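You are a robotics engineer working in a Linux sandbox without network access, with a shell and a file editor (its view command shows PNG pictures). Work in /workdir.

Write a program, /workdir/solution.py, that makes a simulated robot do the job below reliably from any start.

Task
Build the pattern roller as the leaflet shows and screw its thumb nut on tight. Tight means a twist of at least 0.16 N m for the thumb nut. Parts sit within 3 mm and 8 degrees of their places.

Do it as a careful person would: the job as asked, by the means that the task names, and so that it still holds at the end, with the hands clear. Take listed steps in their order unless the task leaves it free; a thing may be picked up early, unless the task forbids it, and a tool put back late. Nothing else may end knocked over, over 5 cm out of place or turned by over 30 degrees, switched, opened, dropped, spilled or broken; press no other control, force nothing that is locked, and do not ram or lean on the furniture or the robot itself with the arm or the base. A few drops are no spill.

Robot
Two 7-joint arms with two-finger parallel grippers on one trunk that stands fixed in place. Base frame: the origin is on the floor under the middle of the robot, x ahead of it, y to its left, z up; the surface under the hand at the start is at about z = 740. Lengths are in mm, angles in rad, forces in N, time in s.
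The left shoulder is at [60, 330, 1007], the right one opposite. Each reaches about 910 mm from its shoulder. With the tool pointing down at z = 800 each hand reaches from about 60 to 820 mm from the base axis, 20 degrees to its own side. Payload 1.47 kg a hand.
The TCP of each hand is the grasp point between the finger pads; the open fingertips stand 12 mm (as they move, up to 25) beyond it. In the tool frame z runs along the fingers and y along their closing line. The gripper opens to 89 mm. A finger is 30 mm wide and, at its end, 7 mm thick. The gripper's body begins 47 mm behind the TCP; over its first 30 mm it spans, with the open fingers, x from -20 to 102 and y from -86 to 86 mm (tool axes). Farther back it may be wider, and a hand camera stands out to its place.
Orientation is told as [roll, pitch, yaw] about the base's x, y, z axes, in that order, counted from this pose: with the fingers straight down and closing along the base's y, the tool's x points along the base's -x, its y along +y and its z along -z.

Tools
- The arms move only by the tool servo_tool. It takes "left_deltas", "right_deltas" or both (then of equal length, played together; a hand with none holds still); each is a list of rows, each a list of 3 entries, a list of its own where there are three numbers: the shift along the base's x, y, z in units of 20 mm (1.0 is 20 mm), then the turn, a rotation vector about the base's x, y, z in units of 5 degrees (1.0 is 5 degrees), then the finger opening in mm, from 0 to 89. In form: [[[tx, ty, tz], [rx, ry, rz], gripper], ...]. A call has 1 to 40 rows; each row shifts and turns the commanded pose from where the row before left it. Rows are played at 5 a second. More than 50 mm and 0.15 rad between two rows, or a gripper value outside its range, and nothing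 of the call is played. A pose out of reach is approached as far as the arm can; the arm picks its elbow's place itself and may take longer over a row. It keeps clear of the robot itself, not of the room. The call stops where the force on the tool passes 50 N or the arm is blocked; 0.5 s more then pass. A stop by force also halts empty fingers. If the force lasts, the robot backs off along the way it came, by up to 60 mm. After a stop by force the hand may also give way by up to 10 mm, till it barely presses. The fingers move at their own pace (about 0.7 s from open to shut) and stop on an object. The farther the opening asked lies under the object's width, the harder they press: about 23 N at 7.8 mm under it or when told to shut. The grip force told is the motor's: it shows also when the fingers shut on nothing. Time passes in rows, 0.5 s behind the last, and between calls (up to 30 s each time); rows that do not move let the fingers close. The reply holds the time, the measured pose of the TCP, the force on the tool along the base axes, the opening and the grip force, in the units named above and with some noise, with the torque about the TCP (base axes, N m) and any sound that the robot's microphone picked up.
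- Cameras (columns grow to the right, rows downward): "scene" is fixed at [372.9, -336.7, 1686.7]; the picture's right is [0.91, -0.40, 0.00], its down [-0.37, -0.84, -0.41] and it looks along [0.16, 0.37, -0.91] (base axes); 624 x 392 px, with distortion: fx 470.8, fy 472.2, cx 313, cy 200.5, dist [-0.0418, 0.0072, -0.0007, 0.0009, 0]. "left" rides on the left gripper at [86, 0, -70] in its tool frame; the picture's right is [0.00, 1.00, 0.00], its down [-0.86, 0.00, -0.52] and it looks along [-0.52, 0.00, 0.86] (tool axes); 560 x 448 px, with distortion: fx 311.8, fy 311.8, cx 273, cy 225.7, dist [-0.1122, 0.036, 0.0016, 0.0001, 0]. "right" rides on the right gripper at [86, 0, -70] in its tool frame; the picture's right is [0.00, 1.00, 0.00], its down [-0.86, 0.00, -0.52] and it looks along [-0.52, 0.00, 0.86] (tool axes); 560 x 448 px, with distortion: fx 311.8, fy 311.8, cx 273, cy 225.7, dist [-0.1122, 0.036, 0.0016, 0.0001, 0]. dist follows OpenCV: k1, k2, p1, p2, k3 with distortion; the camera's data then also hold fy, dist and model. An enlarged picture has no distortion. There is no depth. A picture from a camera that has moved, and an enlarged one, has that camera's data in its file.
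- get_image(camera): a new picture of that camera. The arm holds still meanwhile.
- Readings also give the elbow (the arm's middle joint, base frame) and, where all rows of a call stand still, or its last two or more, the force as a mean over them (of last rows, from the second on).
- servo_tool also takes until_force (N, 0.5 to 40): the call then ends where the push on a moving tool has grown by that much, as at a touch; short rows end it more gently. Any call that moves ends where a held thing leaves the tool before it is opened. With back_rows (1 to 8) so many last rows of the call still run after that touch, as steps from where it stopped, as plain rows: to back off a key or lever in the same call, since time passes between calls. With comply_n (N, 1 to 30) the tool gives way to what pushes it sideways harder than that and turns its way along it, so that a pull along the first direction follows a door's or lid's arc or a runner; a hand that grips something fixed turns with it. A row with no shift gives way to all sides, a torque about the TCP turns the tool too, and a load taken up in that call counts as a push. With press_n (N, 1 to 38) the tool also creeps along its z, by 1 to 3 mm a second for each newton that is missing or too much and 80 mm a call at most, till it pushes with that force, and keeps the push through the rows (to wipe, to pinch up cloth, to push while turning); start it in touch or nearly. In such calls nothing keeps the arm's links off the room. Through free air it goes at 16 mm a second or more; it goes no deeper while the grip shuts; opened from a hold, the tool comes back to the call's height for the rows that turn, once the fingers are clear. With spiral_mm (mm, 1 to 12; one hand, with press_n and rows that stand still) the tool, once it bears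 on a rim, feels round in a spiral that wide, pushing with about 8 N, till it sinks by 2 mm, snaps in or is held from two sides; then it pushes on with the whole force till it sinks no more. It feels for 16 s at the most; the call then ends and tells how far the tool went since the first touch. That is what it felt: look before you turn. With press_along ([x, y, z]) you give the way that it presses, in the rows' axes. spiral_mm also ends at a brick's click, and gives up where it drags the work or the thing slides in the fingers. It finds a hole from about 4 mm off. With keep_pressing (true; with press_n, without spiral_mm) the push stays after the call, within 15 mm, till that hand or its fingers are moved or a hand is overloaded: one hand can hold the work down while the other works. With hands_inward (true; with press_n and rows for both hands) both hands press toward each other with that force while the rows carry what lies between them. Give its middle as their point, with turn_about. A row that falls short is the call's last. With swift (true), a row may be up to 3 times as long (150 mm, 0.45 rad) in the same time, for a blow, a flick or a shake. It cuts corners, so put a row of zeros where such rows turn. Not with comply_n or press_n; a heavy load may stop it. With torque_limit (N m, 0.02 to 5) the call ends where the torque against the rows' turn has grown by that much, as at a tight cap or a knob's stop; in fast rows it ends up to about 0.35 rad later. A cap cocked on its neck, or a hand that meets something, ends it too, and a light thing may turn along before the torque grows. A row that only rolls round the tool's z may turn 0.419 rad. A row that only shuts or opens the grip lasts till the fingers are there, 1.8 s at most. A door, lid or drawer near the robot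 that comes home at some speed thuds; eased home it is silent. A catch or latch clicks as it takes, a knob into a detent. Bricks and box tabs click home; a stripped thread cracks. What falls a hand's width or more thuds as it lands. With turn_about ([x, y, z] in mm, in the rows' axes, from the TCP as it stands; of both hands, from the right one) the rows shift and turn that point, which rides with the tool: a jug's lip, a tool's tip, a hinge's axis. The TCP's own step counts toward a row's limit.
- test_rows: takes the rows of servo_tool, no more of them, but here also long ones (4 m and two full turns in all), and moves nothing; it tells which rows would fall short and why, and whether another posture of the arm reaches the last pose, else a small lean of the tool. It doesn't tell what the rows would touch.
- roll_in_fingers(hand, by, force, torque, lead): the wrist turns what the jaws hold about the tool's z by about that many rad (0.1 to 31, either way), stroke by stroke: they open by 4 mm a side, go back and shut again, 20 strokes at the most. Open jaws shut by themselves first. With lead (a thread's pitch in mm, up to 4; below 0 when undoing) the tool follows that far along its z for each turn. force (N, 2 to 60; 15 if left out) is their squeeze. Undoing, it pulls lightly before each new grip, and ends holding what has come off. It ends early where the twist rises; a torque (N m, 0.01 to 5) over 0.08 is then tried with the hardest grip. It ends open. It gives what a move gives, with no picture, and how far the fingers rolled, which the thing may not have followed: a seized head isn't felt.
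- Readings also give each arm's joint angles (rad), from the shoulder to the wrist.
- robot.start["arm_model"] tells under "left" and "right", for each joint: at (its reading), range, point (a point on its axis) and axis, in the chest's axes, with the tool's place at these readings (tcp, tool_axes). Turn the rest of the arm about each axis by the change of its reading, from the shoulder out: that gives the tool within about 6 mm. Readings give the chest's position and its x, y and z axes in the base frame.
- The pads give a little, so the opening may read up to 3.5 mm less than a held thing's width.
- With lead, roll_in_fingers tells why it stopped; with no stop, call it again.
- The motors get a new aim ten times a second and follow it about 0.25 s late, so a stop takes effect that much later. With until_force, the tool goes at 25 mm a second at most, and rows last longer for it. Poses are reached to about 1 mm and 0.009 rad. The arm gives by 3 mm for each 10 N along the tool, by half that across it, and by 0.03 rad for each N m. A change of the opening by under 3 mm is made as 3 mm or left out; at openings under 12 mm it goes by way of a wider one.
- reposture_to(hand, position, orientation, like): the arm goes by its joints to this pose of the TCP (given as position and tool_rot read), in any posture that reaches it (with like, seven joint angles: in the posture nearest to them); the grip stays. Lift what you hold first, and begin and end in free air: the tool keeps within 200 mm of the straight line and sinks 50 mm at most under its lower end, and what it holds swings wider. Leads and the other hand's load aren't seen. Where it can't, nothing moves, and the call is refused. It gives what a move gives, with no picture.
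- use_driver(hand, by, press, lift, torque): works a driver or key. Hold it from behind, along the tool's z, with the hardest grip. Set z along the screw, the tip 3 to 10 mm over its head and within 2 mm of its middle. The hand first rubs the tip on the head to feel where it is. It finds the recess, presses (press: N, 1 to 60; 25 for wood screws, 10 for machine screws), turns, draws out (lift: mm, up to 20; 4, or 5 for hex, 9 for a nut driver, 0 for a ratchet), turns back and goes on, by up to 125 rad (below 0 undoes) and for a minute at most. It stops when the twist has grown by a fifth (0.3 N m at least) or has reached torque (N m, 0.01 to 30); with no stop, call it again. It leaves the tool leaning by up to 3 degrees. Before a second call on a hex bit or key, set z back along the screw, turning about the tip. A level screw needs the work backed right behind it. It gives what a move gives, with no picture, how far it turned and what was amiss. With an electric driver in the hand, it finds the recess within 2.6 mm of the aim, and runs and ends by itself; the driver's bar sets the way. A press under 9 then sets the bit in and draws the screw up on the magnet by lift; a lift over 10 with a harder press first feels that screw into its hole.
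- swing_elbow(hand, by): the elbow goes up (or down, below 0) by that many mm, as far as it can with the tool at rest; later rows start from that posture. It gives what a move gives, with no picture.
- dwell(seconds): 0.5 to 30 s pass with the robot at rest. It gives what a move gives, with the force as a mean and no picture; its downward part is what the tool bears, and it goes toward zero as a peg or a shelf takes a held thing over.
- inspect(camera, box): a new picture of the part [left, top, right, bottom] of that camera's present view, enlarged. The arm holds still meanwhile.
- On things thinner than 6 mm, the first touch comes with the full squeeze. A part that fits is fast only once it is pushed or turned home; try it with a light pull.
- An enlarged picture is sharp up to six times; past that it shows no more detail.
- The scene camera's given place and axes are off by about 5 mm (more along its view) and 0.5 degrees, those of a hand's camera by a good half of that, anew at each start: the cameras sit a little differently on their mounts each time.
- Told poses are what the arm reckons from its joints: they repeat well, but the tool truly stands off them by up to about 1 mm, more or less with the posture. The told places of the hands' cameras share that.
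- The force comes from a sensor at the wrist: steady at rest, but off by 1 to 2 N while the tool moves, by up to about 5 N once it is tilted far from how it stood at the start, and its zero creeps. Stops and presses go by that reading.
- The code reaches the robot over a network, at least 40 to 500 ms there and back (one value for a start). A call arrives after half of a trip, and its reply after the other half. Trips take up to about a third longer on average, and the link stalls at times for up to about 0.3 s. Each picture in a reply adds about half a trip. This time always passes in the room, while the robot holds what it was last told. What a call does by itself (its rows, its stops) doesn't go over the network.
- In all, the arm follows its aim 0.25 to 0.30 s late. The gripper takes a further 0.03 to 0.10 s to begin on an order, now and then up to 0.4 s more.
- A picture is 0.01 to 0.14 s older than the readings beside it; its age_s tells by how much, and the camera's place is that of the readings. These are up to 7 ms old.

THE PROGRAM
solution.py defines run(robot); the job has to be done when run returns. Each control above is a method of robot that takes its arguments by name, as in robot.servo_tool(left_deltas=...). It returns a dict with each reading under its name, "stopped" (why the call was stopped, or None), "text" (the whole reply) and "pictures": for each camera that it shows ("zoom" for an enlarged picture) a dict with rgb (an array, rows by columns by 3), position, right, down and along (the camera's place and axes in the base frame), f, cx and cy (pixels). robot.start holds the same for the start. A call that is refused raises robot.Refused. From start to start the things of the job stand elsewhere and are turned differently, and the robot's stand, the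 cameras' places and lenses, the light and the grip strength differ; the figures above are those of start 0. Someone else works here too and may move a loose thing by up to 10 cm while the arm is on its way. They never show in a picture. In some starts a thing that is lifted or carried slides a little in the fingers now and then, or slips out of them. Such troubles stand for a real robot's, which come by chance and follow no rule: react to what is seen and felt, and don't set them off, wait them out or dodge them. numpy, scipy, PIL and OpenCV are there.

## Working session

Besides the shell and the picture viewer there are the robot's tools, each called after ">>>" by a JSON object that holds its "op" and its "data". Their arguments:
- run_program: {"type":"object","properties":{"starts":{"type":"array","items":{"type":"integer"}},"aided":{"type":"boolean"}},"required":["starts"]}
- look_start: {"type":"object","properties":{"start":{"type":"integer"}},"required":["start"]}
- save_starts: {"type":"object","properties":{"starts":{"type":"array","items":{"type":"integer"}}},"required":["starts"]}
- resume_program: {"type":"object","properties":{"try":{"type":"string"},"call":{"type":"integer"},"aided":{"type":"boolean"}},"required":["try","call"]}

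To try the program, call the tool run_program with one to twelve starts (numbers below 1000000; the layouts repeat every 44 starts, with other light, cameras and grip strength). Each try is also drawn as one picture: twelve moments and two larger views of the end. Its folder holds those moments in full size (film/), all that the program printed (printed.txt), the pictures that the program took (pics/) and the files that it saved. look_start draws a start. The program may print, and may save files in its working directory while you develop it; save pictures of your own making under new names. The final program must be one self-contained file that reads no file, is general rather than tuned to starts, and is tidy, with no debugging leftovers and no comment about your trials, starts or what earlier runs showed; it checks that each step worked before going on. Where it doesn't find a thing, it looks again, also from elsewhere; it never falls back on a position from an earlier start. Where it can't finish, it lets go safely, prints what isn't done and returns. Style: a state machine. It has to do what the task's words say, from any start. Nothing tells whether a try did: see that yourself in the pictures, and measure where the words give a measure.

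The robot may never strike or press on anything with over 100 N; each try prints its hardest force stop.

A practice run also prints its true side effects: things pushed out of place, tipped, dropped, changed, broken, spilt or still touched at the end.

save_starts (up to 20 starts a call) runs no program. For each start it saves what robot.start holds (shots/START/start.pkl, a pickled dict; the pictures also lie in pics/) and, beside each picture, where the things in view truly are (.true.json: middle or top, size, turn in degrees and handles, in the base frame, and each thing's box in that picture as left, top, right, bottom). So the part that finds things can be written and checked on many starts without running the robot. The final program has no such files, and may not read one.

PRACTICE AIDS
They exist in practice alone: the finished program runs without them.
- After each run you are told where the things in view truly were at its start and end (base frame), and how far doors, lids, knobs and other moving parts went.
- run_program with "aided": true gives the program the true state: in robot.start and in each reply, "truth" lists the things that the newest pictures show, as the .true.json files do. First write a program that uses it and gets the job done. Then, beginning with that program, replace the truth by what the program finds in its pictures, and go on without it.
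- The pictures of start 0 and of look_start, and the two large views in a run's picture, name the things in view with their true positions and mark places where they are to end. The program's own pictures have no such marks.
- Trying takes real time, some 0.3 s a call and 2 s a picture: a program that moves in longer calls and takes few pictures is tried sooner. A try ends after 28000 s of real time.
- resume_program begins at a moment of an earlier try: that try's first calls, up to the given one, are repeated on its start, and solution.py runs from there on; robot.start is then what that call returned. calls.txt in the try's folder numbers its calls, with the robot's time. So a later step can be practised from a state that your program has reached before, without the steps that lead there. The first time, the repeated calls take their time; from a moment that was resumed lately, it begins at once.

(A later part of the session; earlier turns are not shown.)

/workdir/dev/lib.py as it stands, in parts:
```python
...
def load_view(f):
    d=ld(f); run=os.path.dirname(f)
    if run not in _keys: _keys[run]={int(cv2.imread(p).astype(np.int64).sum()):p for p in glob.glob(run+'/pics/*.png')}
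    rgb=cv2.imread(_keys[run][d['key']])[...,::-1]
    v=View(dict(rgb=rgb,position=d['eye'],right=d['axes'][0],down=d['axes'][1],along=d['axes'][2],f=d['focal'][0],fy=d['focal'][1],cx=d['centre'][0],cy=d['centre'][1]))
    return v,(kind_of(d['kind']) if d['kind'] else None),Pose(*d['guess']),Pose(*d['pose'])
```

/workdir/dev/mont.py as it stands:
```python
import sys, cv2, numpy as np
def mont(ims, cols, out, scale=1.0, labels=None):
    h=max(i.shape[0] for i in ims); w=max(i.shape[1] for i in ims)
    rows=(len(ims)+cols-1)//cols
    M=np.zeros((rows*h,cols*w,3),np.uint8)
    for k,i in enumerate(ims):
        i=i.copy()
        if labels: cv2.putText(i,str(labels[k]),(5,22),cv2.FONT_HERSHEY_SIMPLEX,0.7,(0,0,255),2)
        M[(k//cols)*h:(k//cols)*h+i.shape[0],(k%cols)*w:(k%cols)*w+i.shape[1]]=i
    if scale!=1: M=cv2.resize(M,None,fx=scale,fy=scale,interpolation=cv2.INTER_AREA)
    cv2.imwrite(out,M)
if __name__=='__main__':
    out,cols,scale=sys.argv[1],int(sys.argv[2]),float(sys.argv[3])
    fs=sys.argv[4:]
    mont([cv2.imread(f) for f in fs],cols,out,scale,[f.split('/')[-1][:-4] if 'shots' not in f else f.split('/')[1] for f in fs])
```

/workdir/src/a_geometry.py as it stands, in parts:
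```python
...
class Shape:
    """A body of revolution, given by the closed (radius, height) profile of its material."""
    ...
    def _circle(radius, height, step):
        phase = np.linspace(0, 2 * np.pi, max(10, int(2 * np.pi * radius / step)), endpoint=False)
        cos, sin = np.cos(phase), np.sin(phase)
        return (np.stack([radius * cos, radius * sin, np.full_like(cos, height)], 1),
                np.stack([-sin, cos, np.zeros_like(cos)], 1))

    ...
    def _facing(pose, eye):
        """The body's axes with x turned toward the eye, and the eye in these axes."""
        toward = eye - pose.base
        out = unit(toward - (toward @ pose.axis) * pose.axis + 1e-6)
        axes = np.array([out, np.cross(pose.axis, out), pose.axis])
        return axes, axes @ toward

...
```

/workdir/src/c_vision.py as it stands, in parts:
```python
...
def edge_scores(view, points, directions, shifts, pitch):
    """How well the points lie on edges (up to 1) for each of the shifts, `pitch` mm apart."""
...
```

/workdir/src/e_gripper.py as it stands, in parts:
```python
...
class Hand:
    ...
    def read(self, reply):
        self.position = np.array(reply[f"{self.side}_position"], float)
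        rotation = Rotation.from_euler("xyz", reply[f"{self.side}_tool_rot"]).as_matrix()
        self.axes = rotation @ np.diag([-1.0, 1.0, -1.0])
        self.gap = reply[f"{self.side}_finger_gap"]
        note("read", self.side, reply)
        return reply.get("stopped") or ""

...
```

```bash
cd /workdir; cat src/g_job.py; cat dev/notes.py dev/sum.py dev/lib.py
```

```text
# ------------------------------------------------------------------------- the state machine

SURVEY_HEIGHT, LOOK_HEIGHT = 1060, 1010
SURVEY_STATIONS = ((480, 390), (690, 390), (690, 230), (480, 230), (480, 70), (690, 70))
SURVEY_SHIFTS = ((0, 0), (-70, 70), (40, -60), (-130, 130))
THREAD_START = 860.0   # the nut's foot when it meets the thread
THREAD_PITCH = 1.0
TWIST = 0.22           # N m, with a margin over the 0.16 that is asked
PROBES = [np.zeros(3)] + [radius * turn(UP, degrees + 30 * ring) @ X
                          for ring, radius in enumerate((1.5, 2.7))
                          for degrees in (0, 180, 60, 240, 120, 300)]


class Job:
    """Each state is a method that does one step, checks it and returns the next state."""

    def __init__(self, robot):
        self.robot = robot
        self.hands = [Hand(robot, "left"), Hand(robot, "right")]
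        self.hand = self.hands[0]
        self.scene = None
        self.part = None     # the part that is being worked on
        self.grasp = None
        self.held = None     # that part's pose in the tool's axes, while it is in the fingers
        self.tight = False
        self.surveys = 0
        self.setbacks = Counter()
        self.trouble = None

    def run(self):
        state = self.start
        while state:
            note("state", state.__name__, self)
            try:
                state = state()
            except Slipped:
                self.held = None
                state = self.again(self.after_slip, "it slips out of the fingers", 5)
            except (Blocked, self.robot.Refused):
                note("blocked")
                state = self.again(self.after_block, "the arm can't go its way", 3)

    def again(self, state, trouble, most):
        """Goes back to a state after a setback, unless that has come too often with this part."""
        self.setbacks[trouble] += 1
        note("again", trouble, self.setbacks[trouble])
        if self.setbacks[trouble] <= most and not self.trouble:
            return state
        first = not self.trouble
        self.trouble = self.trouble or trouble
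        return self.give_up if first else self.report

    def use(self, hand):
        """Makes a hand the working one and clears the other out of its way."""
        if hand is not self.hand:
            self.hand.go_home()
        self.hand = hand
        return hand

    def measure_held(self):
        """Measures how the part sits in the fingers; tells whether it shows there."""
        hand, kind = self.hand, self.part.kind
        if not hand.holds(kind):
            raise Slipped
        guess = hand.carried(self.held)
        pose = locate_held(hand.close_view(kind.shape, guess, 9), kind, guess, hand.axes)
        if pose:
            self.held = hand.relative(pose)
        return pose is not None

    def start(self):
        for hand in self.hands:
            hand.unwind()
        return self.survey

    def survey(self):
        """Looks over the whole bench with both hands, each time from other places."""
        shift_x, shift_y = SURVEY_SHIFTS[self.surveys % len(SURVEY_SHIFTS)]
        self.surveys += 1
        views = []
        for hand in self.hands:
            self.use(hand).opening = OPEN
            pictures = []
            for x, y in SURVEY_STATIONS:
                hand.move(camera_over((x + shift_x, (y + shift_y) * hand.outward), SURVEY_HEIGHT))
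                pictures.append(hand.take_picture())
            if hand.eye_offset is None:
                hand.eye_offset = camera_offset(pictures)
                note("offset", hand.side, hand.eye_offset)
            views += map(hand.wide_view, pictures)
        if self.scene is None:
            bench = find_frame(views)
            if bench is None:
                return self.again(self.survey, "the frame wasn't found", 3)
            note("bench", bench.axle, bench.axes[0])
            self.scene = Scene(bench)
        self.scene.update(views, complete=True)
        return self.choose

    def choose(self):
        """Takes the next part of the leaflet's order; of equal ones, the easiest."""
        kind = ORDER[len(self.scene.stacked)]
        self.part = min((part for part in self.scene.loose if part.kind is kind),
                        key=lambda part: (1, 0, 0, 0) if part.pose is None else (
                            0, part.failures, part.pose.tilt > 5, part.middle[0]))
        if self.part.pose is None:
            return self.again(self.survey, "it wasn't found", 3)
        return self.look

    def look(self):
        """Looks at the part and its neighbours from straight above."""
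        part = self.part
        expected = part.middle
        hand = self.use(self.hands[0] if expected[1] > 0 else self.hands[1])
        hand.opening = OPEN
        aside = 30 * min(part.failures, 1) * turn(UP, 110 * part.failures) @ X
        hand.move(camera_over(expected + aside, LOOK_HEIGHT))
        self.scene.update([hand.wide_view(hand.take_picture())], complete=False)
        if np.linalg.norm(part.middle - expected) > 40:
            return self.again(self.look, "it keeps moving", 6)
        view = hand.close_view(part.kind.shape, part.pose, 18)
        pose = locate(view, part.kind, self.scene.bench, part.pose)
        if pose:
            part.pose = pose
            return self.approach
        part.failures += 1
        if self.scene.was_missed(part):
            self.scene.mistaken.append(Part(part.kind, part.pose))
        part.pose = None
        return self.again(self.survey, "it wasn't where it seemed to be", 5)

    def approach(self):
        """Plans a grasp, goes close and makes sure that the part is still there."""
        part = self.part
        others = [hand for hand in self.hands if hand is not self.hand]
        grasp = self.grasp = plan_grasp(part, self.scene, [self.hand, *others])
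        if grasp is None:
            part.failures += 1
            return self.again(self.choose, "there is no room to grasp it", 3)
        note("grasp", grasp, part)
        hand = self.use(grasp.hand)
        hand.opening = grasp.opening
        hand.move(grasp.entry(part.kind.width), grasp.before(45))
        pose = confirm(hand.close_view(part.kind.shape, part.pose, 10), part.kind, part.pose)
        if pose:
            before, part.pose = part.middle, pose
            grasp.position = grasp.position + part.middle - before
        elif self.setbacks["it has moved"] % 2 == 0:
            hand.withdraw()
            return self.again(self.look, "it has moved", 6)
        return self.grip

    def grip(self):
        """Feels its way down to the part and shuts the fingers on it."""
        hand, grasp, part = self.hand, self.grasp, self.part
        hand.move(grasp.before(20), step=10)
        forward = grasp.axes[:, 2]
        touched = hand.feel(forward, [((grasp.position - hand.position) @ forward - 6, 3), (6, 1.5)])
        if (grasp.position - hand.position) @ forward < 2.5:
            if touched:
                hand.shift(-0.8 * forward)
            hand.set_opening(part.kind.width - 10)
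            if hand.holds(part.kind):
                self.held = hand.relative(nearer_end_up(part, hand.axes))
                return self.lift
            hand.set_opening(grasp.opening)
        hand.withdraw()
        part.failures += 1
        return self.again(self.look, "the fingers miss it", 4)

    def lift(self):
        hand, kind = self.hand, self.part.kind
        hand.shift(25 * UP, step=12)
        size = np.linalg.norm(kind.shape.surface(self.held, 5), axis=1).max()
        hand.withdraw(margin=size - tip_reach(hand.gap))
        if not hand.holds(kind):
            raise Slipped
        return self.set_down if skew(self.held) > MOST_SKEW else self.align

    def set_down(self):
        """Stands a part that is askew in the fingers on the ground, to grasp it anew."""
        if not self.put_on_ground():
            return self.again(self.set_down, "there is no room to set it down", 0)
        return self.again(self.look, "it can't be grasped straight", 4)

    def put_on_ground(self):
        hand, part = self.hand, self.part
        hand.move((np.r_[(2 * hand.position + hand.home)[:2] / 3, hand.position[2]], DOWN))
        self.measure_held()
        release = plan_release(hand, part, self.held, self.scene)
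        if release is None:
            return False
        note("grasp", release, part)
        hand.move((np.r_[release.position[:2], hand.position[2]], release.axes),
                  (release.position + 20 * UP, release.axes))
        hand.feel(-UP, [(14, 3), (6.5, 1.2)], force=2.5)
        middle = hand.carried(self.held).at(part.kind.shape.height / 2)
        part.pose = Pose(self.scene.bench.rest(part.kind.shape, middle, UP), UP)
        hand.set_opening(release.opening)
        self.held = None
        hand.withdraw()
        return True

    def align(self):
        """Measures the held part and the axle's tip with one camera and brings them in line."""
        hand, bench = self.hand, self.scene.bench
        hand.move(over_axle(hand, self.held, bench.axle, 45 + 8 * self.setbacks["it doesn't show"]))
        if not self.measure_held():
            return self.again(self.align, "it doesn't show", 2)
        if skew(self.held) > MOST_SKEW + 5:
            return self.set_down
        if hand.carried(self.held).tilt > 8:
            return self.again(self.align, "it swings in the fingers", 5)
        in_core = bool(self.scene.stacked)
        view = hand.close_view(TIP_ALONE, Pose(bench.axle, UP), 16)
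        axle = locate_tip(view, bench.axle, in_core)
        if axle is None:
            return self.again(self.align, "it doesn't show", 2)
        bench.axle = axle
        axes = shortest_turn(hand.carried(self.held).axis, UP) @ hand.axes
        hand.move(*[(np.r_[axle[:2], height] - axes @ self.held.base, axes)
                    for height in (CLEAR_HEIGHT, AXLE_TIP + 5)], step=15)
        return self.thread

    def thread(self):
        """Lowers the part over the axle; where it bears on a rim, tries a little to the side."""
        hand, kind = self.hand, self.part.kind
        goal = THREAD_START if kind is NUT else lowest_foot(hand.axes, self.held, self.scene)
        for probe in PROBES[:kind.probes]:
            hand.settle(self.held.base, self.scene.bench.axle + kind.play * probe, 0.7 * kind.play)
            marks = [hand.carried(self.held).base[2], SHOULDER - 4, goal + 4, goal - 2]
            marks = np.minimum.accumulate(np.maximum(marks, goal - 2))
            hand.feel(-UP, zip(-np.diff(marks), (1.5, 5, 1.5)))
            height = hand.carried(self.held).base[2]
            note("thread", kind.name, goal, hand.carried(self.held), self.scene.bench.axle)
            if height < max(goal + 2.5, SHOULDER - 8):
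                return self.release
            hand.shift(2.5 * UP)
        hand.shift((CLEAR_HEIGHT - height) * UP)
        return self.again(self.align, "it doesn't go on the axle", 5)

    def release(self):
        """Lets go of the part on the axle; it slides down what is left of its way."""
        self.hand.set_opening(OPEN)
        self.held = None
        return self.check

    def check(self):
        """Looks whether the part sits in its place on the axle."""
        hand, scene, kind = self.hand, self.scene, self.part.kind
        seat = scene.next_seat()
        axes = shortest_turn(hand.axes[:, 2], -UP) @ hand.axes
        above = np.r_[hand.position[:2], max(hand.position[2], CLEAR_HEIGHT + 25)]
        hand.opening = OPEN
        hand.move((above, hand.axes), (np.r_[seat.base[:2], above[2]] + 25 * axes[:, 0], axes))
        pose = locate_on_axle(hand.close_view(kind.shape, seat, 20), kind, seat)
        self.part.pose = pose
        if kind is NUT and pose and not (self.tight and pose.base[2] < seat.base[2] + 2.5):
            return self.again(self.tighten, "it doesn't get tight in its place", 3)
        if pose and pose.base[2] < seat.base[2] + 4.5:
            scene.loose.remove(self.part)
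            scene.stacked.append(kind)
            scene.mistaken.clear()
            self.setbacks.clear()
            return self.choose if scene.loose else self.finish
        self.part.pose = None
        trouble = "it isn't in its place on the axle"
        may_stick = kind.reversible and self.setbacks[trouble] % 3 < 2
        return self.again(self.press_down if may_stick else self.survey, trouble, 8)

    def press_down(self):
        """Frees a ring that has caught on the core, with a fingertip on either side of the core."""
        hand, seat = self.hand, self.scene.next_seat()
        axes = turn(UP, 90 * (self.setbacks["it isn't in its place on the axle"] % 3 - 1)
                    * -hand.outward) @ DOWN
        hand.opening = CORE.width + 6
        hand.move((np.r_[seat.base[:2], hand.position[2]], axes))
        lowest = max(seat.at(self.part.kind.shape.height)[2] + tip_reach(hand.opening),
                     AXLE_TIP + BODY_BOXES[0, 4] + 4)
        hand.feel(-UP, [(hand.position[2] - lowest, 2.5)], force=8)
        hand.set_opening(OPEN)
        return self.check

    def tighten(self):
        """Takes the nut with the tool on its axis and screws it down until the twist is there."""
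        hand = self.hand
        tips = self.part.pose.base[2] + NUT.held[0] - 1
        position = np.r_[self.scene.bench.axle[:2], tips + tip_reach(NUT.width)]
        axes = shortest_turn(hand.axes[:, 2], -UP) @ hand.axes
        hand.opening = NUT.width + 14
        hand.move((np.r_[position[:2], hand.position[2]], axes), (position, axes), step=15)
        hand.settle(np.zeros(3), position, 0.5)
        self.tight = any(hand.screw(25, TWIST, THREAD_PITCH) for _ in range(3))
        return self.check

    def after_slip(self):
        """A part that slips over the axle may have gone on it; any other has to be looked for."""
        if np.linalg.norm(flat(self.hand.position - self.scene.bench.axle)) < 25:
            self.hand.set_opening(OPEN)
            return self.check
        self.hand.withdraw()
        self.part.pose = None
        return self.survey

    def after_block(self):
        self.hand.shift(max(CLEAR_HEIGHT + 100 - self.hand.position[2], 0) * UP, step=15)
        if self.held:
            return self.set_down
        self.hand.unwind()
        return self.survey

    def give_up(self):
        """Sets down what is still in the fingers."""
        if self.held:
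            self.hand.shift(max(CLEAR_HEIGHT + 100 - self.hand.position[2], 0) * UP, step=15)
            self.put_on_ground()
        return self.finish

    def finish(self):
        self.hand.withdraw()
        self.hand.unwind()
        return self.report

    def report(self):
        if self.trouble:
            left = ORDER[len(self.scene.stacked) if self.scene else 0:]
            print(f"Stopped at the {left[0].name if left else 'end'}: {self.trouble}.")
            print("Not done:", ", ".join(kind.name for kind in left) or "clearing the hands")
        else:
            print(f"The roller is built and its nut is tightened to {TWIST} N m.")


def run(robot):
    Job(robot).run()

# ---- development logging
import pickle as _pickle, traceback as _traceback, time as _time
np.set_printoptions(precision=2, suppress=True, linewidth=220)
_LOG = open("log.txt", "w"); _S = dict(t=0, pic=0, n=0, cpu=_time.process_time(), truth=None)
def _fmt(a):
    if isinstance(a, Pose): return f"P{a.base}^{a.axis[:2]*57.3}t{a.tilt:.0f}"
    if isinstance(a, Kind): return a.name
    if isinstance(a, (float, np.floating)): return f"{a:.2f}"
    return str(a)
def _log(*a): print(f"{_S['t']:6.1f}", *map(_fmt, a), file=_LOG, flush=True)
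def note(tag, *a):
    if tag == "read":
        h, r = a; _S["t"] = r["t"]
        extra = [l for l in r.get("text", "").split("\n") if l and not l.startswith(("t:", "left_", "right_", "chest")) and "joints allow" not in l]
        _log("    ", h[0], r[h + "_position"], r[h + "_tool_rot"], "F", r[h + "_wrist_force"], "Tz", r[h + "_ft_torque"][2], "gap", r[h + "_finger_gap"], r[h + "_finger_force"], "j7", r[h + "_joint angles"][6], *[e.replace('the force on the tool changed by as much as was asked','TOUCH').split('; the commanded')[0][:150] for e in extra])
    elif tag == "picture":
        _S["pic"] += 1; _S["key"] = int(np.asarray(a[1]["rgb"], np.int64).sum())
        _pickle.dump((a[0], {k: v for k, v in a[1].items() if k != "rgb"}, _S["key"]), open(f"p{_S['pic']:03d}.pk", "wb"))
    elif tag == "state":
        job = a[1]; _log("STATE", a[0], job.part.kind.name if job.part else "", f"cpu {_time.process_time() - _S['cpu']:.0f}")
        if a[0] == "tighten" and DEV_SKIP_TIGHTEN: raise SystemExit
    elif tag == "blocked": _log("BLOCKED", _traceback.format_exc()[-700:])
    elif tag == "again": _log("AGAIN", *a); print(f"{_S['t']:.0f}", a[0], end="; ")
    elif tag == "grasp":
        g, part = a; _log("grasp", g.hand.side, g.position, "heading", heading(g.axes), "lean", angle(g.axes[:, 2], -UP), "skew", skew(g.relative(part.pose)), "open", g.opening, "cost", g.cost, "stretch", g.hand.stretch(g.position, g.axes))
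    elif a and isinstance(a[0], View):
        v, kind, guess, pose = a[:4]; shape = kind.shape if kind else TIP_ALONE
        im = v.rgb.astype(np.uint8)[..., ::-1].copy()
        for p in v.project(shape.outline(pose, v.eye, 1.5)[0]): cv2.circle(im, tuple(int(c) for c in np.round(np.clip(p, -9999, 9999) * 4)), 4, (0, 255, 0), -1, cv2.LINE_AA, 2)
        cv2.imwrite(f"o{_S['pic']:03d}_{tag}.jpg", im)
        _pickle.dump(dict(key=_S["key"], eye=v.eye, axes=v.axes, focal=v.focal, centre=v.centre, kind=kind and kind.name, guess=(guess.base, guess.axis), pose=(pose.base, pose.axis)), open(f"o{_S['pic']:03d}_{tag}.pk", "wb"))
        _log(tag, _S["pic"], kind, pose, "d", pose.base - guess.base, *a[4:])
    else: _log(tag, *a)
_run = run
def run(robot):
    try: _run(robot)
    except SystemExit: print("skipped tightening")
import sys,re,glob
# per-run summary of scores
for run in sys.argv[1:]:
    print('==',run); cur=''
    L=open(run+'/log.txt').read().split('\n'); out=[]
    for l in L:
        w=l.split()
        if len(w)<2: continue
        if w[1]=='STATE':
            if w[2]=='look': out.append('\n  '+w[0]+' '+w[3][:5])
            if w[2] in('survey','set_down','press_down','after_slip','after_block','tighten','give_up'): out.append(w[2].upper())
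        elif w[1] in('locate','confirm','held','tip','seat'):
            m=re.search(r't(\d+) d \[(.*?)\] (\S+) (.*)',l); d=[float(v) for v in m.group(2).split()]
            rest=m.group(4).split()
            if w[1]=='locate': out.append(f"L{w[2]}:{m.group(3)[1:]}"+(f" t{m.group(1)}" if m.group(1)!='0' else ''))
            elif w[1]=='confirm': out.append(f"C:{m.group(3)[1:]}/{rest[0][1:]}")
            elif w[1]=='held': out.append(f"H{w[2]}:{m.group(3)[1:]}/{rest[0][1:]}({d[0]:.1f},{d[2]:.1f},t{m.group(1)})")
            elif w[1]=='tip': out.append(f"T:{rest[0][1:]}")
            else: out.append(f"S{w[2]}:{m.group(3)[1:]}/{rest[0][1:]}({d[2]:.1f})")
        elif w[1]=='grasp':
            m=re.search(r'heading (\S+) lean (\S+) skew (\S+) open (\S+)',l); out.append(f"G{w[2][0]}({float(m.group(1)):.0f},{float(m.group(2)):.0f},{float(m.group(3)):.0f})")
        elif w[1]=='thread':
            m=re.search(r' (\S+) P\[(.*?)\]',l); out.append(f"th{float(m.group(2).split()[2])-float(m.group(1)):+.1f}")
        elif w[1]=='AGAIN': out.append('!!'+' '.join(w[2:]))
        elif re.search(r'sound|thud|crack|click|left the tool|rolled',l): out.append('<'+l.split('j7')[-1][6:150]+'>')
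    print(' '.join(out))
import sys,glob,pickle,time,json,os
exec(''.join(open(f).read() for f in sorted(glob.glob('/workdir/src/[a-y]_*.py'))),globals())
sys.path.insert(0,'/workdir/dev'); from mont import mont
np.set_printoptions(precision=2,suppress=True,linewidth=190)
ld=lambda f: pickle.load(open(f,'rb'))
def kind_of(name):
    for k,n in ((CORE,'core'),(BLUE,'blue'),(BLACK,'black'),(ORANGE,'orange'),(PINK,'pink'),(SPACER,'spacer'),(COLLAR,'collar'),(NUT,'nut')):
        if n in name: return k
def overlay(v,items,k=1):
    im=cv2.resize(v.rgb.astype(np.uint8)[...,::-1].copy(),None,fx=k,fy=k,interpolation=cv2.INTER_CUBIC)
    for shape,pose in items:
        for p in (v.project(shape.outline(pose,v.eye,1.5)[0])+.5)*k-.5: cv2.circle(im,tuple(int(a) for a in np.round(np.clip(p,-9999,9999)*4)),4,(0,255,0),-1,cv2.LINE_AA,2)
    return im
def hand_view(pic,offset,gap=89):
    R=np.array([pic['right'],pic['down'],pic['along']]).T@CAMERA_AXES
    v=View(pic,R@offset)
    if 'dist' in pic:
        tcp=np.array(pic['position'])-R@CAMERA_AT
        for x0,x1,y0,y1,z in finger_boxes(gap,gap)[:3]:
            for s in(1,-1): v.cover(tcp+np.array(list(product((x0-1,x1+1),(s*(y0-1),s*(y1+1)),(z+1,z-25))))@R.T)
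    return v
def survey_views(st):
    D=[ld(f) for f in sorted(glob.glob(f'/workdir/runs/009_start{st}/*survey.pkl'))]
    off={h:camera_offset([d['pic'] for d in D if d['hand']==h]) for h in('left','right')}
    return [hand_view(d['pic'],off[d['hand']]) for d in D],off
NOTES=[]
def note(*a): NOTES.append(a)
def check(sc,T):
    o=[]
    for p in sc.loose:
        if p.pose is None: o.append(p.kind.name+' NONE'); continue
        c=[t for t in T if kind_of(t['name']) is p.kind]
        if not c: o.append(p.kind.name+' notruth'); continue
        t=min(c,key=lambda t:np.linalg.norm(t['centre']-p.middle)); d=np.linalg.norm((t['centre']-p.middle)[:2]); s=[n[3] for n in NOTES if n[0]=='found' and n[2] is p.pose]
        o.append(f"{p.kind.name[:3]} {s[-1] if s else 0:.2f} {d:.0f}"+(f" t{p.pose.tilt:.0f}/{t['tilt']}" if t['tilt'] or p.pose.tilt else '')+(' BAD' if d>7 else ''))
    return ' | '.join(o)
_keys={}
def load_view(f):
    d=ld(f); run=os.path.dirname(f)
    if run not in _keys: _keys[run]={int(cv2.imread(p).astype(np.int64).sum()):p for p in glob.glob(run+'/pics/*.png')}
    rgb=cv2.imread(_keys[run][d['key']])[...,::-1]
    v=View(dict(rgb=rgb,position=d['eye'],right=d['axes'][0],down=d['axes'][1],along=d['axes'][2],f=d['focal'][0],fy=d['focal'][1],cx=d['centre'][0],cy=d['centre'][1]))
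    return v,(kind_of(d['kind']) if d['kind'] else None),Pose(*d['guess']),Pose(*d['pose'])
```

```bash
cd /workdir; python dev/sum.py runs/012_start*; grep -h "locate" runs/012_start*/log.txt | grep -E "ring" | cut -c1-170
```

```text
== runs/012_start0
SURVEY 
  39.9 core L14:.81 Gl(-0,0,0) C:.78/.83 H16:.80/.57(-0.7,-0.7,t0) T:.68 th-0.9 S18:.72/.60(-0.7) 
  89.2 blue L20:.78 Gl(0,0,0) C:.81/.86 H22:.87/.86(0.1,-0.3,t0) T:.56 th-3.1 S24:.59/.60(-0.9) 
  121.1 space L26:.82 Gr(0,0,0) C:.86/.77 H28:.80/.67(0.1,1.5,t1) T:.51 th-2.1 S30:.67/.62(0.7) 
  157.3 black L32:.82 Gl(-0,0,0) C:.76/.71 H34:.84/.81(-0.0,-0.3,t0) T:.54 th-1.8 S36:.57/.52(-0.1) 
  194.3 space L38:.81 Gr(-0,0,0) C:.86/.83 H40:.80/.68(0.9,1.3,t0) T:.64 th+0.2 S42:.67/.60(0.2) 
  233.2 orang L44:.74 Gr(-0,0,0) C:.77/.81 H46:.84/.81(0.0,0.9,t0) T:.52 th+0.7 S48:.61/.57(-0.1) 
  265.9 space L50:.81 Gr(0,0,0) C:.85/.77 H52:.81/.67(0.2,1.7,t0) T:.52 th+1.5 S54:.60/.44(-0.8) 
  297.6 pink L56:.72 Gl(70,0,0) C:.72/.82 H58:.85/.90(-0.5,-0.4,t0) T:.52 th-0.6 S60:.63/.65(-0.8) 
  335.9 end L62:.85 Gl(30,0,0) C:.93/.93 H64:.84/.71(-0.3,-0.1,t0) T:.51 th-0.6 S66:.84/.77(-1.7) 
  367.3 thumb L68:.83 Gl(0,0,0) C:.83/.90 H70:.78/.66(0.1,0.2,t2) T:.52 th+0.5 S72:.81/.82(6.6) !!it doesn't get tight in its place 1 TIGHTEN
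== runs/012_start1
SURVEY 
  40.9 core L14:.84 t95 Gl(-0,53,42) C:.92/.86 SET_DOWN H16:.76/.84(0.8,-0.1,t42) Gl(60,42,114) !!it can't be grasped straight 1 
  106.4 core L18:.85 Gl(0,0,0) C:.68/.79 H20:.77/.76(-0.4,-0.4,t0) T:.63 th-0.7 S22:.77/.63(-0.5) 
  145.7 blue L24:.75 Gl(-10,10,10) C:.77/.79 H26:.82/.84(-0.3,-0.9,t0) T:.48 th+53.1 !!it doesn't go on the axle 1 H28:.82/.85(0.1,0.2,t0) T:.54 th-1.2 S30:.60/.59(-1.2) 
  190.0 space L32:.82 Gr(0,0,0) C:.86/.87 H34:.82/.70(0.1,0.6,t0) T:.54 th-1.5 S36:.65/.57(0.7) 
  226.5 black L38:.79 Gl(-20,0,0) C:.74/.74 H40:.82/.76(-0.4,-0.4,t1) T:.49 th+8.1 S42:.56/.33(-1.4) 
  263.6 space L44:.85 Gl(-40,0,0) C:.89/.85 H46:.84/.72(-0.6,0.1,t0) T:.49 th-1.3 S48:.63/.60(-0.7) 
  296.8 orang L50:.71 Gr(-0,0,0) C:.78/.81 H52:.84/.85(-0.2,-0.1,t0) T:.52 th-0.5 S54:.57/.57(-0.8) 
  333.5 space L56:.82 Gr(0,6,6) C:.84/.81 H58:.82/.71(-0.4,0.2,t0) T:.61 th-0.6 S60:.59/.50(-1.3) 
  366.7 pink L62:.59 t7 Gl(-2,7,0) C:.37/.56 H64:.80/.64(-5.3,-6.9,t6) T:.55 th-0.2 S66:.63/.67(-0.6) 
  403.6 end L68:.88 Gl(-0,0,0) C:.94/.95 H70:.83/.68(-0.5,-0.2,t0) T:.55 th-0.8 S72:.84/.77(-1.5) 
  433.9 thumb L74:.83 Gl(-0,0,0) C:.78/.82 H76:.79/.76(-0.4,-0.4,t0) T:.54 th-0.2 S78:.83/.55(5.8) !!it doesn't get tight in its place 1 TIGHTEN
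== runs/012_start2
SURVEY 
  37.7 core L14:.82 Gr(0,0,0) C:.61/.78 H16:.72/.71(0.5,-0.6,t0) T:.69 th-0.2 S18:.62/.59(-0.0) 
  82.8 blue L20:.75 Gr(-0,6,6) C:.78/.80 H22:.82/.85(-0.0,-0.2,t0) T:.52 th-2.3 S24:.59/.62(-0.1) 
  114.7 space L26:.81 Gr(-0,0,0) C:.86/.89 H28:.81/.72(-0.2,3.7,t1) T:.51 th-3.0 S30:.64/.64(1.2) 
  147.1 black L32:.71 Gl(0,0,0) C:.15/.10 !!it has moved 1 
  159.7 black !!it keeps moving 1 
  161.2 black L36:.72 Gl(-0,0,0) C:.71/.73 H38:.81/.85(-0.8,-0.8,t0) T:.42 th+50.9 !!it doesn't go on the axle 1 H40:.80/.87(-0.0,0.0,t0) T:.52 th-1.8 S42:.49/.47(-2.1) 
  203.1 space L44:.83 Gl(80,0,0) C:.84/.85 H46:.84/.77(-0.4,0.6,t1) T:.50 th-0.8 S48:.63/.55(-0.8) 
  236.3 orang L50:.73 Gr(-0,0,0) C:.77/.84 H52:.83/.86(0.6,0.2,t0) T:.45 th+0.1 S54:.59/.58(-0.6) 
  271.1 space L56:.80 Gr(-0,0,0) C:.83/.79 H58:.85/.77(0.1,0.8,t1) T:.51 th+0.3 S60:.58/.50(-0.7) 
  302.6 pink L62:.66 Gl(-50,0,0) C:.65/.80 H64:.83/.91(0.1,-0.6,t0) T:.52 th+20.5 !!it doesn't go on the axle 1 H66:.82/.91(0.1,0.1,t0) T:.51 th-0.8 S68:.58/.58(-1.9) 
  347.7 end L70:.85 Gl(0,0,0) C:.87/.92 H72:.86/.75(-0.5,-0.4,t1) T:.52 th-0.7 S74:.80/.75(-1.2) 
  376.5 thumb L76:.82 t18 Gl(-1,18,0) C:.79/.89 H78:.79/.79(-0.8,-0.2,t1) T:.42 th+0.0 S80:.79/.82(6.2) !!it isn't in its place on the axle 1 SURVEY 
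  437.2 thumb L94:.60 t91 !!there is no room to grasp it 1 
  457.4 thumb L96:.45 t90 !!there is no room to grasp it 2 
  460.7 thumb L98:.47 t93 !!it wasn't where it seemed to be 1 SURVEY !!it wasn't found 1 SURVEY !!it wasn't found 2 SURVEY !!it wasn't found 3 SURVEY 
  629.0 thumb L148:.41 t77 !!there is no room to grasp it 3 
  646.9 thumb L150:.56 t91 !!there is no room to grasp it 4 GIVE_UP
== runs/012_start5
SURVEY 
  33.6 core L14:.71 Gr(-0,0,0) C:.53/.82 H16:.71/.79(-0.2,-0.5,t0) T:.52 th-0.5 S18:.71/.65(-0.9) 
  73.7 blue L20:.73 Gr(-0,0,0) C:.81/.84 H22:.83/.85(-0.1,-0.1,t0) T:.65 th-2.2 S24:.61/.51(-0.5) 
  102.0 space L26:.88 t24 Gl(0,24,0) C:.90/.89 H28:.81/.72(0.1,0.4,t1) T:.57 th-1.4 S30:.63/.61(-0.5) 
  132.9 black L32:.73 Gl(0,0,0) C:.72/.73 H34:.78/.77(-0.2,-0.2,t0) T:.55 th-2.1 S36:.51/.47(-1.0) 
  161.9 space L38:.85 Gr(0,0,0) C:.84/.86 H40:.80/.69(0.1,0.4,t1) T:.49 th-0.1 S42:.63/.55(-0.4) 
  194.0 orang L44:.66 Gr(10,14,14) C:.76/.76 H46:.81/.78(0.1,0.1,t0) T:.55 th-0.1 S48:.58/.60(-0.0) 
  222.5 space L50:.85 Gl(0,0,0) C:.83/.84 H52:.82/.61(-0.2,0.3,t1) T:.56 th-0.3 S54:.55/.41(-0.6) 
  253.5 pink L56:.46 t10 Gl(5,10,0) C:.47/.66 H58:.76/.67(-2.7,-4.8,t3) T:.55 th+0.5 S60:.59/.61(-0.1) 
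  280.3 end L62:.86 Gl(0,0,0) C:.88/.89 H64:.82/.68(-0.5,-0.0,t0) T:.52 th-0.4 S66:.79/.76(-0.6) 
  307.0 thumb L68:.84 Gl(-0,0,0) C:.80/.88 H70:.78/.80(-0.2,0.2,t0) T:.51 th+0.3 S72:.83/.88(6.4) !!it doesn't get tight in its place 1 TIGHTEN
== runs/012_start9
SURVEY 
  37.9 core L14:.88 Gr(-0,0,0) C:.67/.76 H16:.72/.70(-0.2,-0.8,t0) T:.66 th-1.1 S18:.73/.62(-1.6) 
  82.9 blue L20:.75 Gr(-0,6,6) C:.73/.78 H22:.79/.66(0.1,-0.8,t0) T:.53 th-1.3 S24:.59/.57(-0.4) 
  116.9 space L26:.84 Gr(0,0,0) C:.84/.86 H28:.79/.61(-0.5,-0.0,t1) T:.45 th-2.2 S30:.61/.63(-1.1) 
  148.3 black L32:.83 Gl(-0,0,0) C:.78/.74 H34:.78/.78(0.5,0.0,t0) T:.50 th-1.4 S36:.58/.46(0.8) 
  183.8 space L38:.84 Gr(-20,0,0) C:.84/.80 H40:.77/.62(-1.1,-0.1,t1) T:.52 th-0.9 S42:.63/.61(-1.3) 
  219.0 orang L44:.73 Gr(0,0,0) C:.76/.78 H46:.80/.73(-0.5,-0.8,t0) T:.49 th-1.0 S48:.58/.58(-1.8) 
  251.0 space L50:.87 Gl(-0,0,0) C:.92/.89 H52:.81/.54(0.5,1.1,t1) T:.59 th-0.1 S54:.62/.53(-1.2) 
  285.5 pink L56:.65 Gl(0,6,6) C:.33/.70 H58:.77/.73(-2.9,-6.1,t0) T:.56 th+0.6 S60:.64/.67(0.6) 
  315.8 end L62:.88 Gl(-0,0,0) C:.97/.91 H64:.85/.74(0.1,0.6,t0) T:.59 th-0.2 S66:.86/.81(0.1) 
  345.3 thumb L68:.82 Gl(-0,0,0) C:.80/.87 H70:.78/.77(0.2,0.2,t1) T:.66 th+3.5 th+3.8 th+0.2 S72:.80/.48(7.4) !!it doesn't get tight in its place 1 TIGHTEN
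  91.3 locate 20 blue ring P[662.42  82.74 749.  ]^[-0. -0.]t0 d [ 0.19  0.26 -0.  ] 0.78 [211.34   0.63   0.79]
 163.6 locate 32 black ring P[614.59 166.97 749.  ]^[ 0. -0.]t0 d [-1.22 -1.08 -0.  ] 0.82 [320.38   0.03   0.27]
 235.9 locate 44 orange ring P[ 576.16 -219.95  749.  ]^[ 0. -0.]t0 d [ 0.21 -2.    0.  ] 0.74 [22.97  0.67  0.77]
 304.9 locate 56 pink ring P[577.35  75.15 749.  ]^[ 0. -0.]t0 d [ 1.11 -0.9  -0.  ] 0.72 [339.57   0.51   0.93]
 148.0 locate 24 blue ring P[744.73  53.16 749.  ]^[0. 0.]t0 d [-0.09  1.1  -0.  ] 0.75 [209.18   0.62   0.75]
 233.0 locate 38 black ring P[624.38 158.75 749.  ]^[0. 0.]t0 d [-0.52 -1.4  -0.  ] 0.79 [21.21  0.04  0.23]
 303.4 locate 50 orange ring P[ 624.19 -201.54  749.  ]^[ 0. -0.]t0 d [-0.31 -1.69 -0.  ] 0.71 [24.42  0.67  0.9 ]
 374.0 locate 62 pink ring P[748.69 139.67 758.41]^[-5.35 -4.13]t7 d [ 1.79 -0.31  9.41] 0.59 [341.42   0.48   0.84]
  84.9 locate 20 blue ring P[703.19 -39.37 749.  ]^[ 0. -0.]t0 d [ 0.46 -0.2  -0.  ] 0.75 [213.05   0.64   0.8 ]
 153.1 locate 32 black ring P[613.65 222.35 749.  ]^[0. 0.]t0 d [-1.21 -0.57 -0.  ] 0.71 [321.33   0.07   0.26]
 163.4 locate 36 black ring P[623.48 271.   749.  ]^[-0.  0.]t0 d [-1.43  0.08 -0.  ] 0.72 [322.     0.08   0.25]
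 242.2 locate 50 orange ring P[ 583.09 -131.8   749.  ]^[ 0. -0.]t0 d [ 0.41 -0.72 -0.  ] 0.73 [23.15  0.66  0.86]
 309.1 locate 62 pink ring P[645.38 117.29 749.  ]^[-0.  0.]t0 d [-1.44  0.41 -0.  ] 0.66 [338.28   0.51   0.93]
  75.4 locate 20 blue ring P[622.02 -97.88 749.  ]^[ 0. -0.]t0 d [-0.04 -0.76 -0.  ] 0.73 [210.61   0.62   0.74]
 135.1 locate 32 black ring P[625.34 260.32 749.  ]^[0. 0.]t0 d [-0.61 -0.56 -0.  ] 0.73 [207.77   0.08   0.2 ]
 196.2 locate 44 orange ring P[ 776.24 -111.89  749.  ]^[ 0. -0.]t0 d [ 0.17 -0.81 -0.  ] 0.66 [23.03  0.7   0.93]
 255.4 locate 56 pink ring P[767.04 158.14 757.2 ]^[-9.9   2.72]t10 d [ 1.07 -0.78  8.2 ] 0.46 [334.63   0.49   0.77]
  86.1 locate 20 blue ring P[ 757.61 -168.18  749.  ]^[-0. -0.]t0 d [ 0.87  0.04 -0.  ] 0.75 [213.74   0.64   0.65]
 154.7 locate 32 black ring P[624.33 260.68 749.  ]^[ 0. -0.]t0 d [-0.25  0.95 -0.  ] 0.83 [275.94   0.05   0.25]
 221.5 locate 44 orange ring P[ 624.31 -169.75  749.  ]^[-0. -0.]t0 d [-0.43 -1.48 -0.  ] 0.73 [21.77  0.68  0.75]
 287.9 locate 56 pink ring P[770.43 148.24 755.99]^[-0.25  0.03]t0 d [-0.2   0.46  6.99] 0.65 [336.34   0.51   0.87]
```

```bash
cd /workdir; cat > dev/t9.py <<'E'
exec(open('/workdir/dev/lib.py').read())
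ims=[]
for run,n in (('0',56),('1',62),('5',56),('9',56),('2',62),('0',44)):
    v,k,g,p=load_view(f'runs/012_start{run}/o{n:03d}_locate.pk')
    im=v.rgb.astype(np.uint8)[...,::-1]
    cv2.imwrite(f'view/t_{run}_{n}.png',im)
    ims.append(f'view/t_{run}_{n}.png')
print(' '.join(ims))
E
python dev/mont.py view/m1.png 3 1.0 $(python dev/t9.py)
```

```text
(no output)
```

View /workdir/view/m1.png

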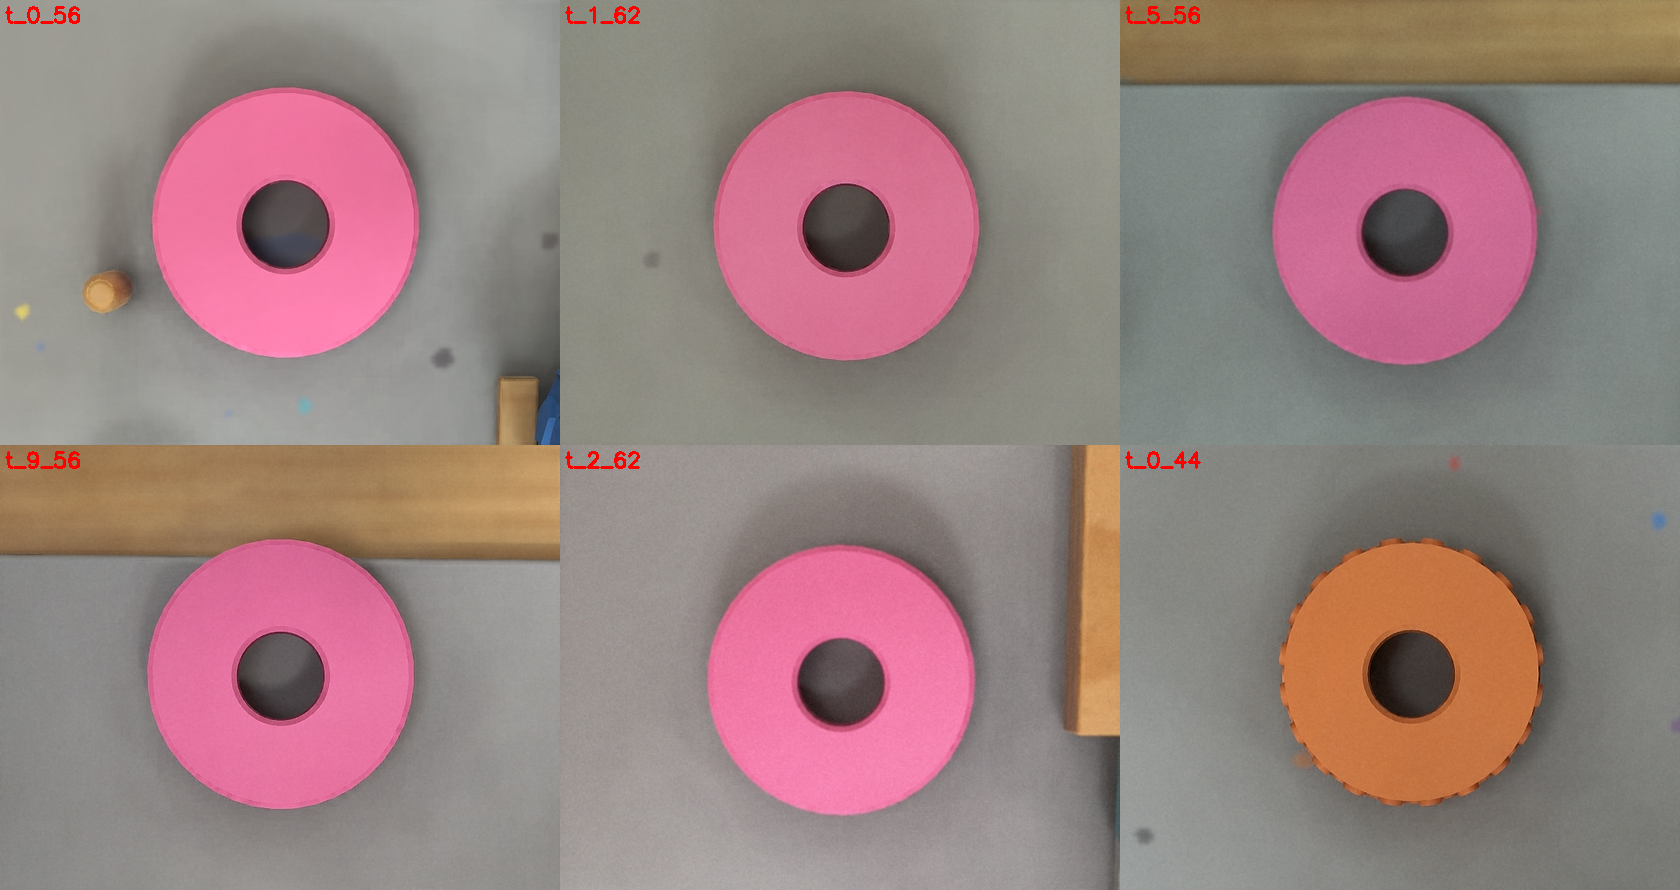

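```bash
cd /workdir; cat > dev/t9.py <<'E'
exec(open('/workdir/dev/lib.py').read())
ims=[]
for run,n,t in (('0',57,'confirm'),('0',58,'held'),('0',60,'seat'),('1',63,'confirm'),('0',72,'seat'),('5',57,'confirm')):
    v,k,g,p=load_view(f'runs/012_start{run}/o{n:03d}_{t}.pk')
    im=v.rgb.astype(np.uint8)[...,::-1]
    cv2.imwrite(f'view/t_{run}_{n}.png',im)
    ims.append(f'view/t_{run}_{n}.png')
print(' '.join(ims))
E
python dev/mont.py view/m1.png 3 1.0 $(python dev/t9.py)
```

```text
(no output)
```

View /workdir/view/m1.png

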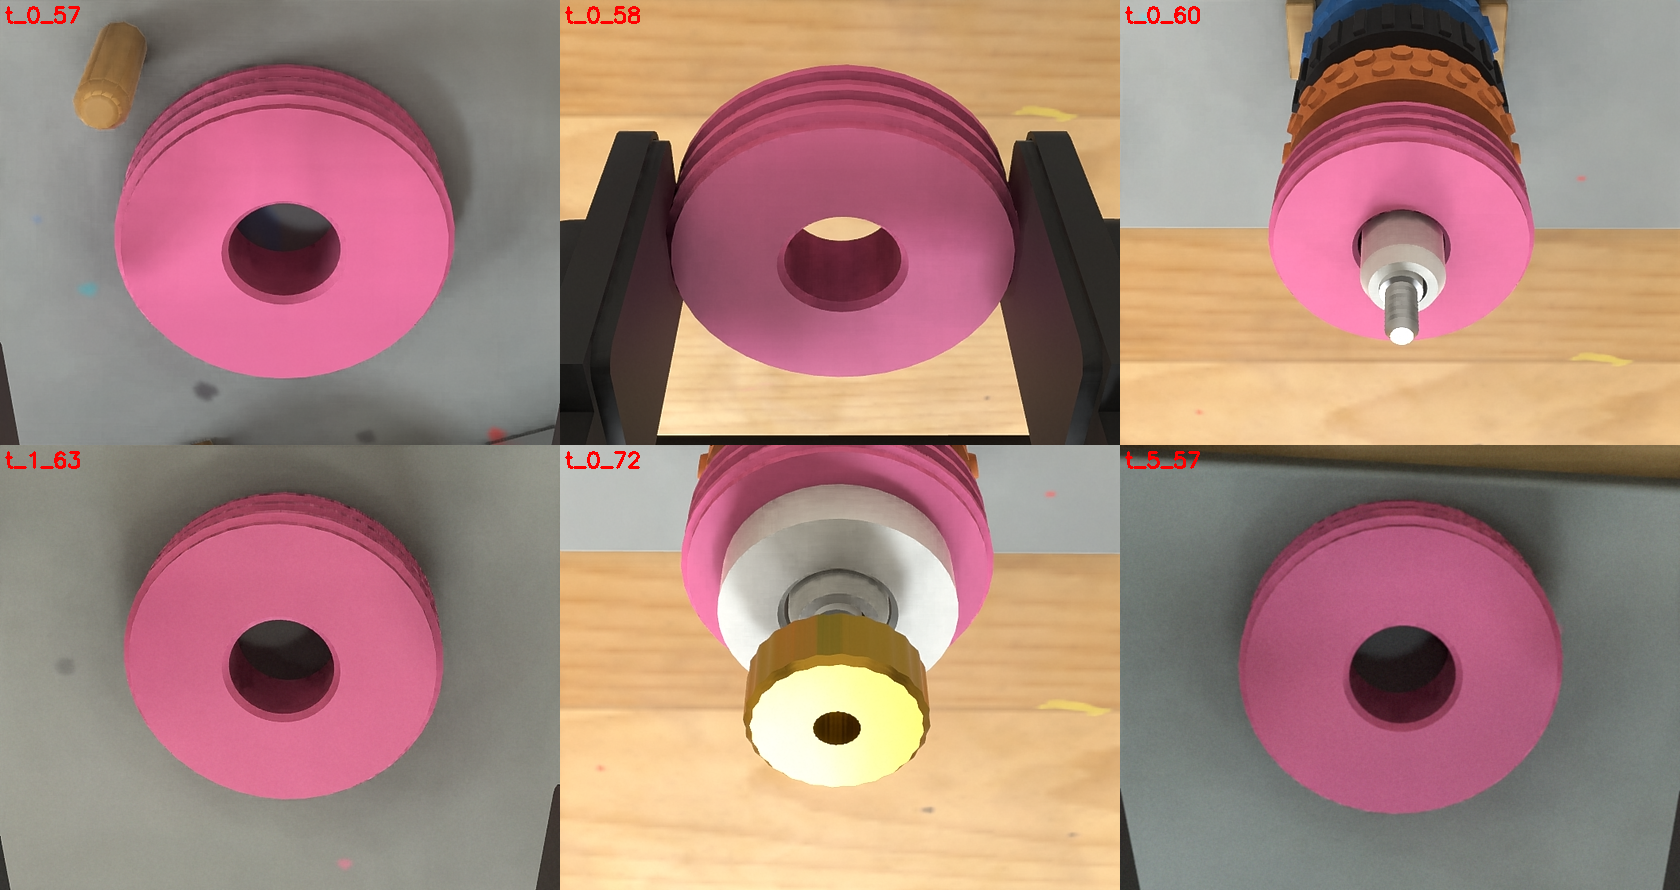

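```bash
cd /workdir; cat > dev/t9.py <<'E'
exec(open('/workdir/dev/lib.py').read())
# find the rib heights / radius by scanning single circles in views with a known pose
for run,n,t in (('0',57,'confirm'),('0',60,'seat'),('2',63,'confirm'),('0',56,'locate')):
    v,k,g,p=load_view(f'runs/012_start{run}/o{n:03d}_{t}.pk')
    axes,eye=Shape._facing(p,v.eye)
    out=[]
    for r in (24.85,25.5,26,26.3):
        row=[]
        for h in np.arange(0,14.1,0.5):
            pts,dirs=Shape._circle(r,h,0.7); m=pts[:,0]>(0.1*r if t!='locate' else -99)
            row.append(edge_scores(v,p.base+pts[m]@axes,dirs[m]@axes,np.zeros((1,3)),0.3)[0])
        print(run,t,r,' '.join(f'{100*x:3.0f}' for x in row))
print(' '*16,' '.join(f'{x:3.0f}' if x==int(x) else '   ' for x in np.arange(0,14.1,0.5)))
E
python dev/t9.py
```

```text
0 confirm 24.85  46  41  29  22  29  35  31  32  29  31  39  33  27  39  44  42  41  42  47  57  47  22  22  25  37  71  71  46  76
0 confirm 25.5  58  67  71  64  60  37  19  30  36  32  30  31  31  46  30  22  34  41  40  46  52  60  69  52  19  22  26  35  59
0 confirm 26  47  53  56  67  81  78  80  75  49  44  45  43  43  48  36  53  55  37  40  45  42  43  58  60  89  89  56  41  37
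0 confirm 26.3  28  34  40  42  44  62  70  70  74  58  46  48  46  41  42  45  43  54  42  38  42  40  32  40  45  62  74  54  38
0 seat 24.85  68  60  63  49  31  35  51  72  70  61  56  65  54  34  37  53  74  71  62  54  55  40  44  60  63  68  47  78  94
0 seat 25.5  72  85  80  66  76  63  35  28  37  67  75  68  56  76  66  35  31  41  73  78  71  57  60  34  27  44  46  53  51
0 seat 26  28  44  79  93  91  74  91  82  49  35  41  75  85  72  62  86  76  42  30  43  77  88  83  77  86  58  51  54  55
0 seat 26.3  17  19  28  64  86  90  74  87  86  60  45  41  65  84  81  63  81  79  54  40  41  62  81  78  73  82  60  54  55
2 confirm 24.85  37  28  22  16  16  19  21  20  18  18  24  28  23  18  20  24  26  28  38  47  50  33  14  16  24  47  60  44  63
2 confirm 25.5  42  48  55  51  43  33  15  12  17  21  23  23  19  27  31  16  13  19  23  27  25  43  60  58  31  10  13  20  41
2 confirm 26  34  38  40  48  61  64  61  58  45  32  28  25  30  36  35  33  43  35  26  27  28  33  34  41  68  81  66  40  31
2 confirm 26.3  21  24  27  28  29  42  53  54  54  48  37  33  29  26  28  32  29  38  35  26  25  26  25  21  25  42  62  57  37
0 locate 24.85   0   0  -0  -0  -0   0   0   0   0   0   0   0   0   0   1   2   4   9  16  26  36  46  54  60  63  64  63  59  53
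0 locate 25.5   1   2   4   7  12  19  27  36  45  53  58  61  62  61  58  52  45  37  28  21  18  20  28  40  53  65  75  83  89
0 locate 26  55  58  59  58  55  51  45  38  31  25  22  23  28  37  49  61  72  81  87  91  94  95  96  96  96  95  93  91  86
0 locate 26.3  44  38  33  29  27  27  30  37  48  59  70  78  85  90  93  95  96  96  96  95  94  92  88  82  74  63  51  39  28
                   0       1       2       3       4       5       6       7       8       9      10      11      12      13      14
```

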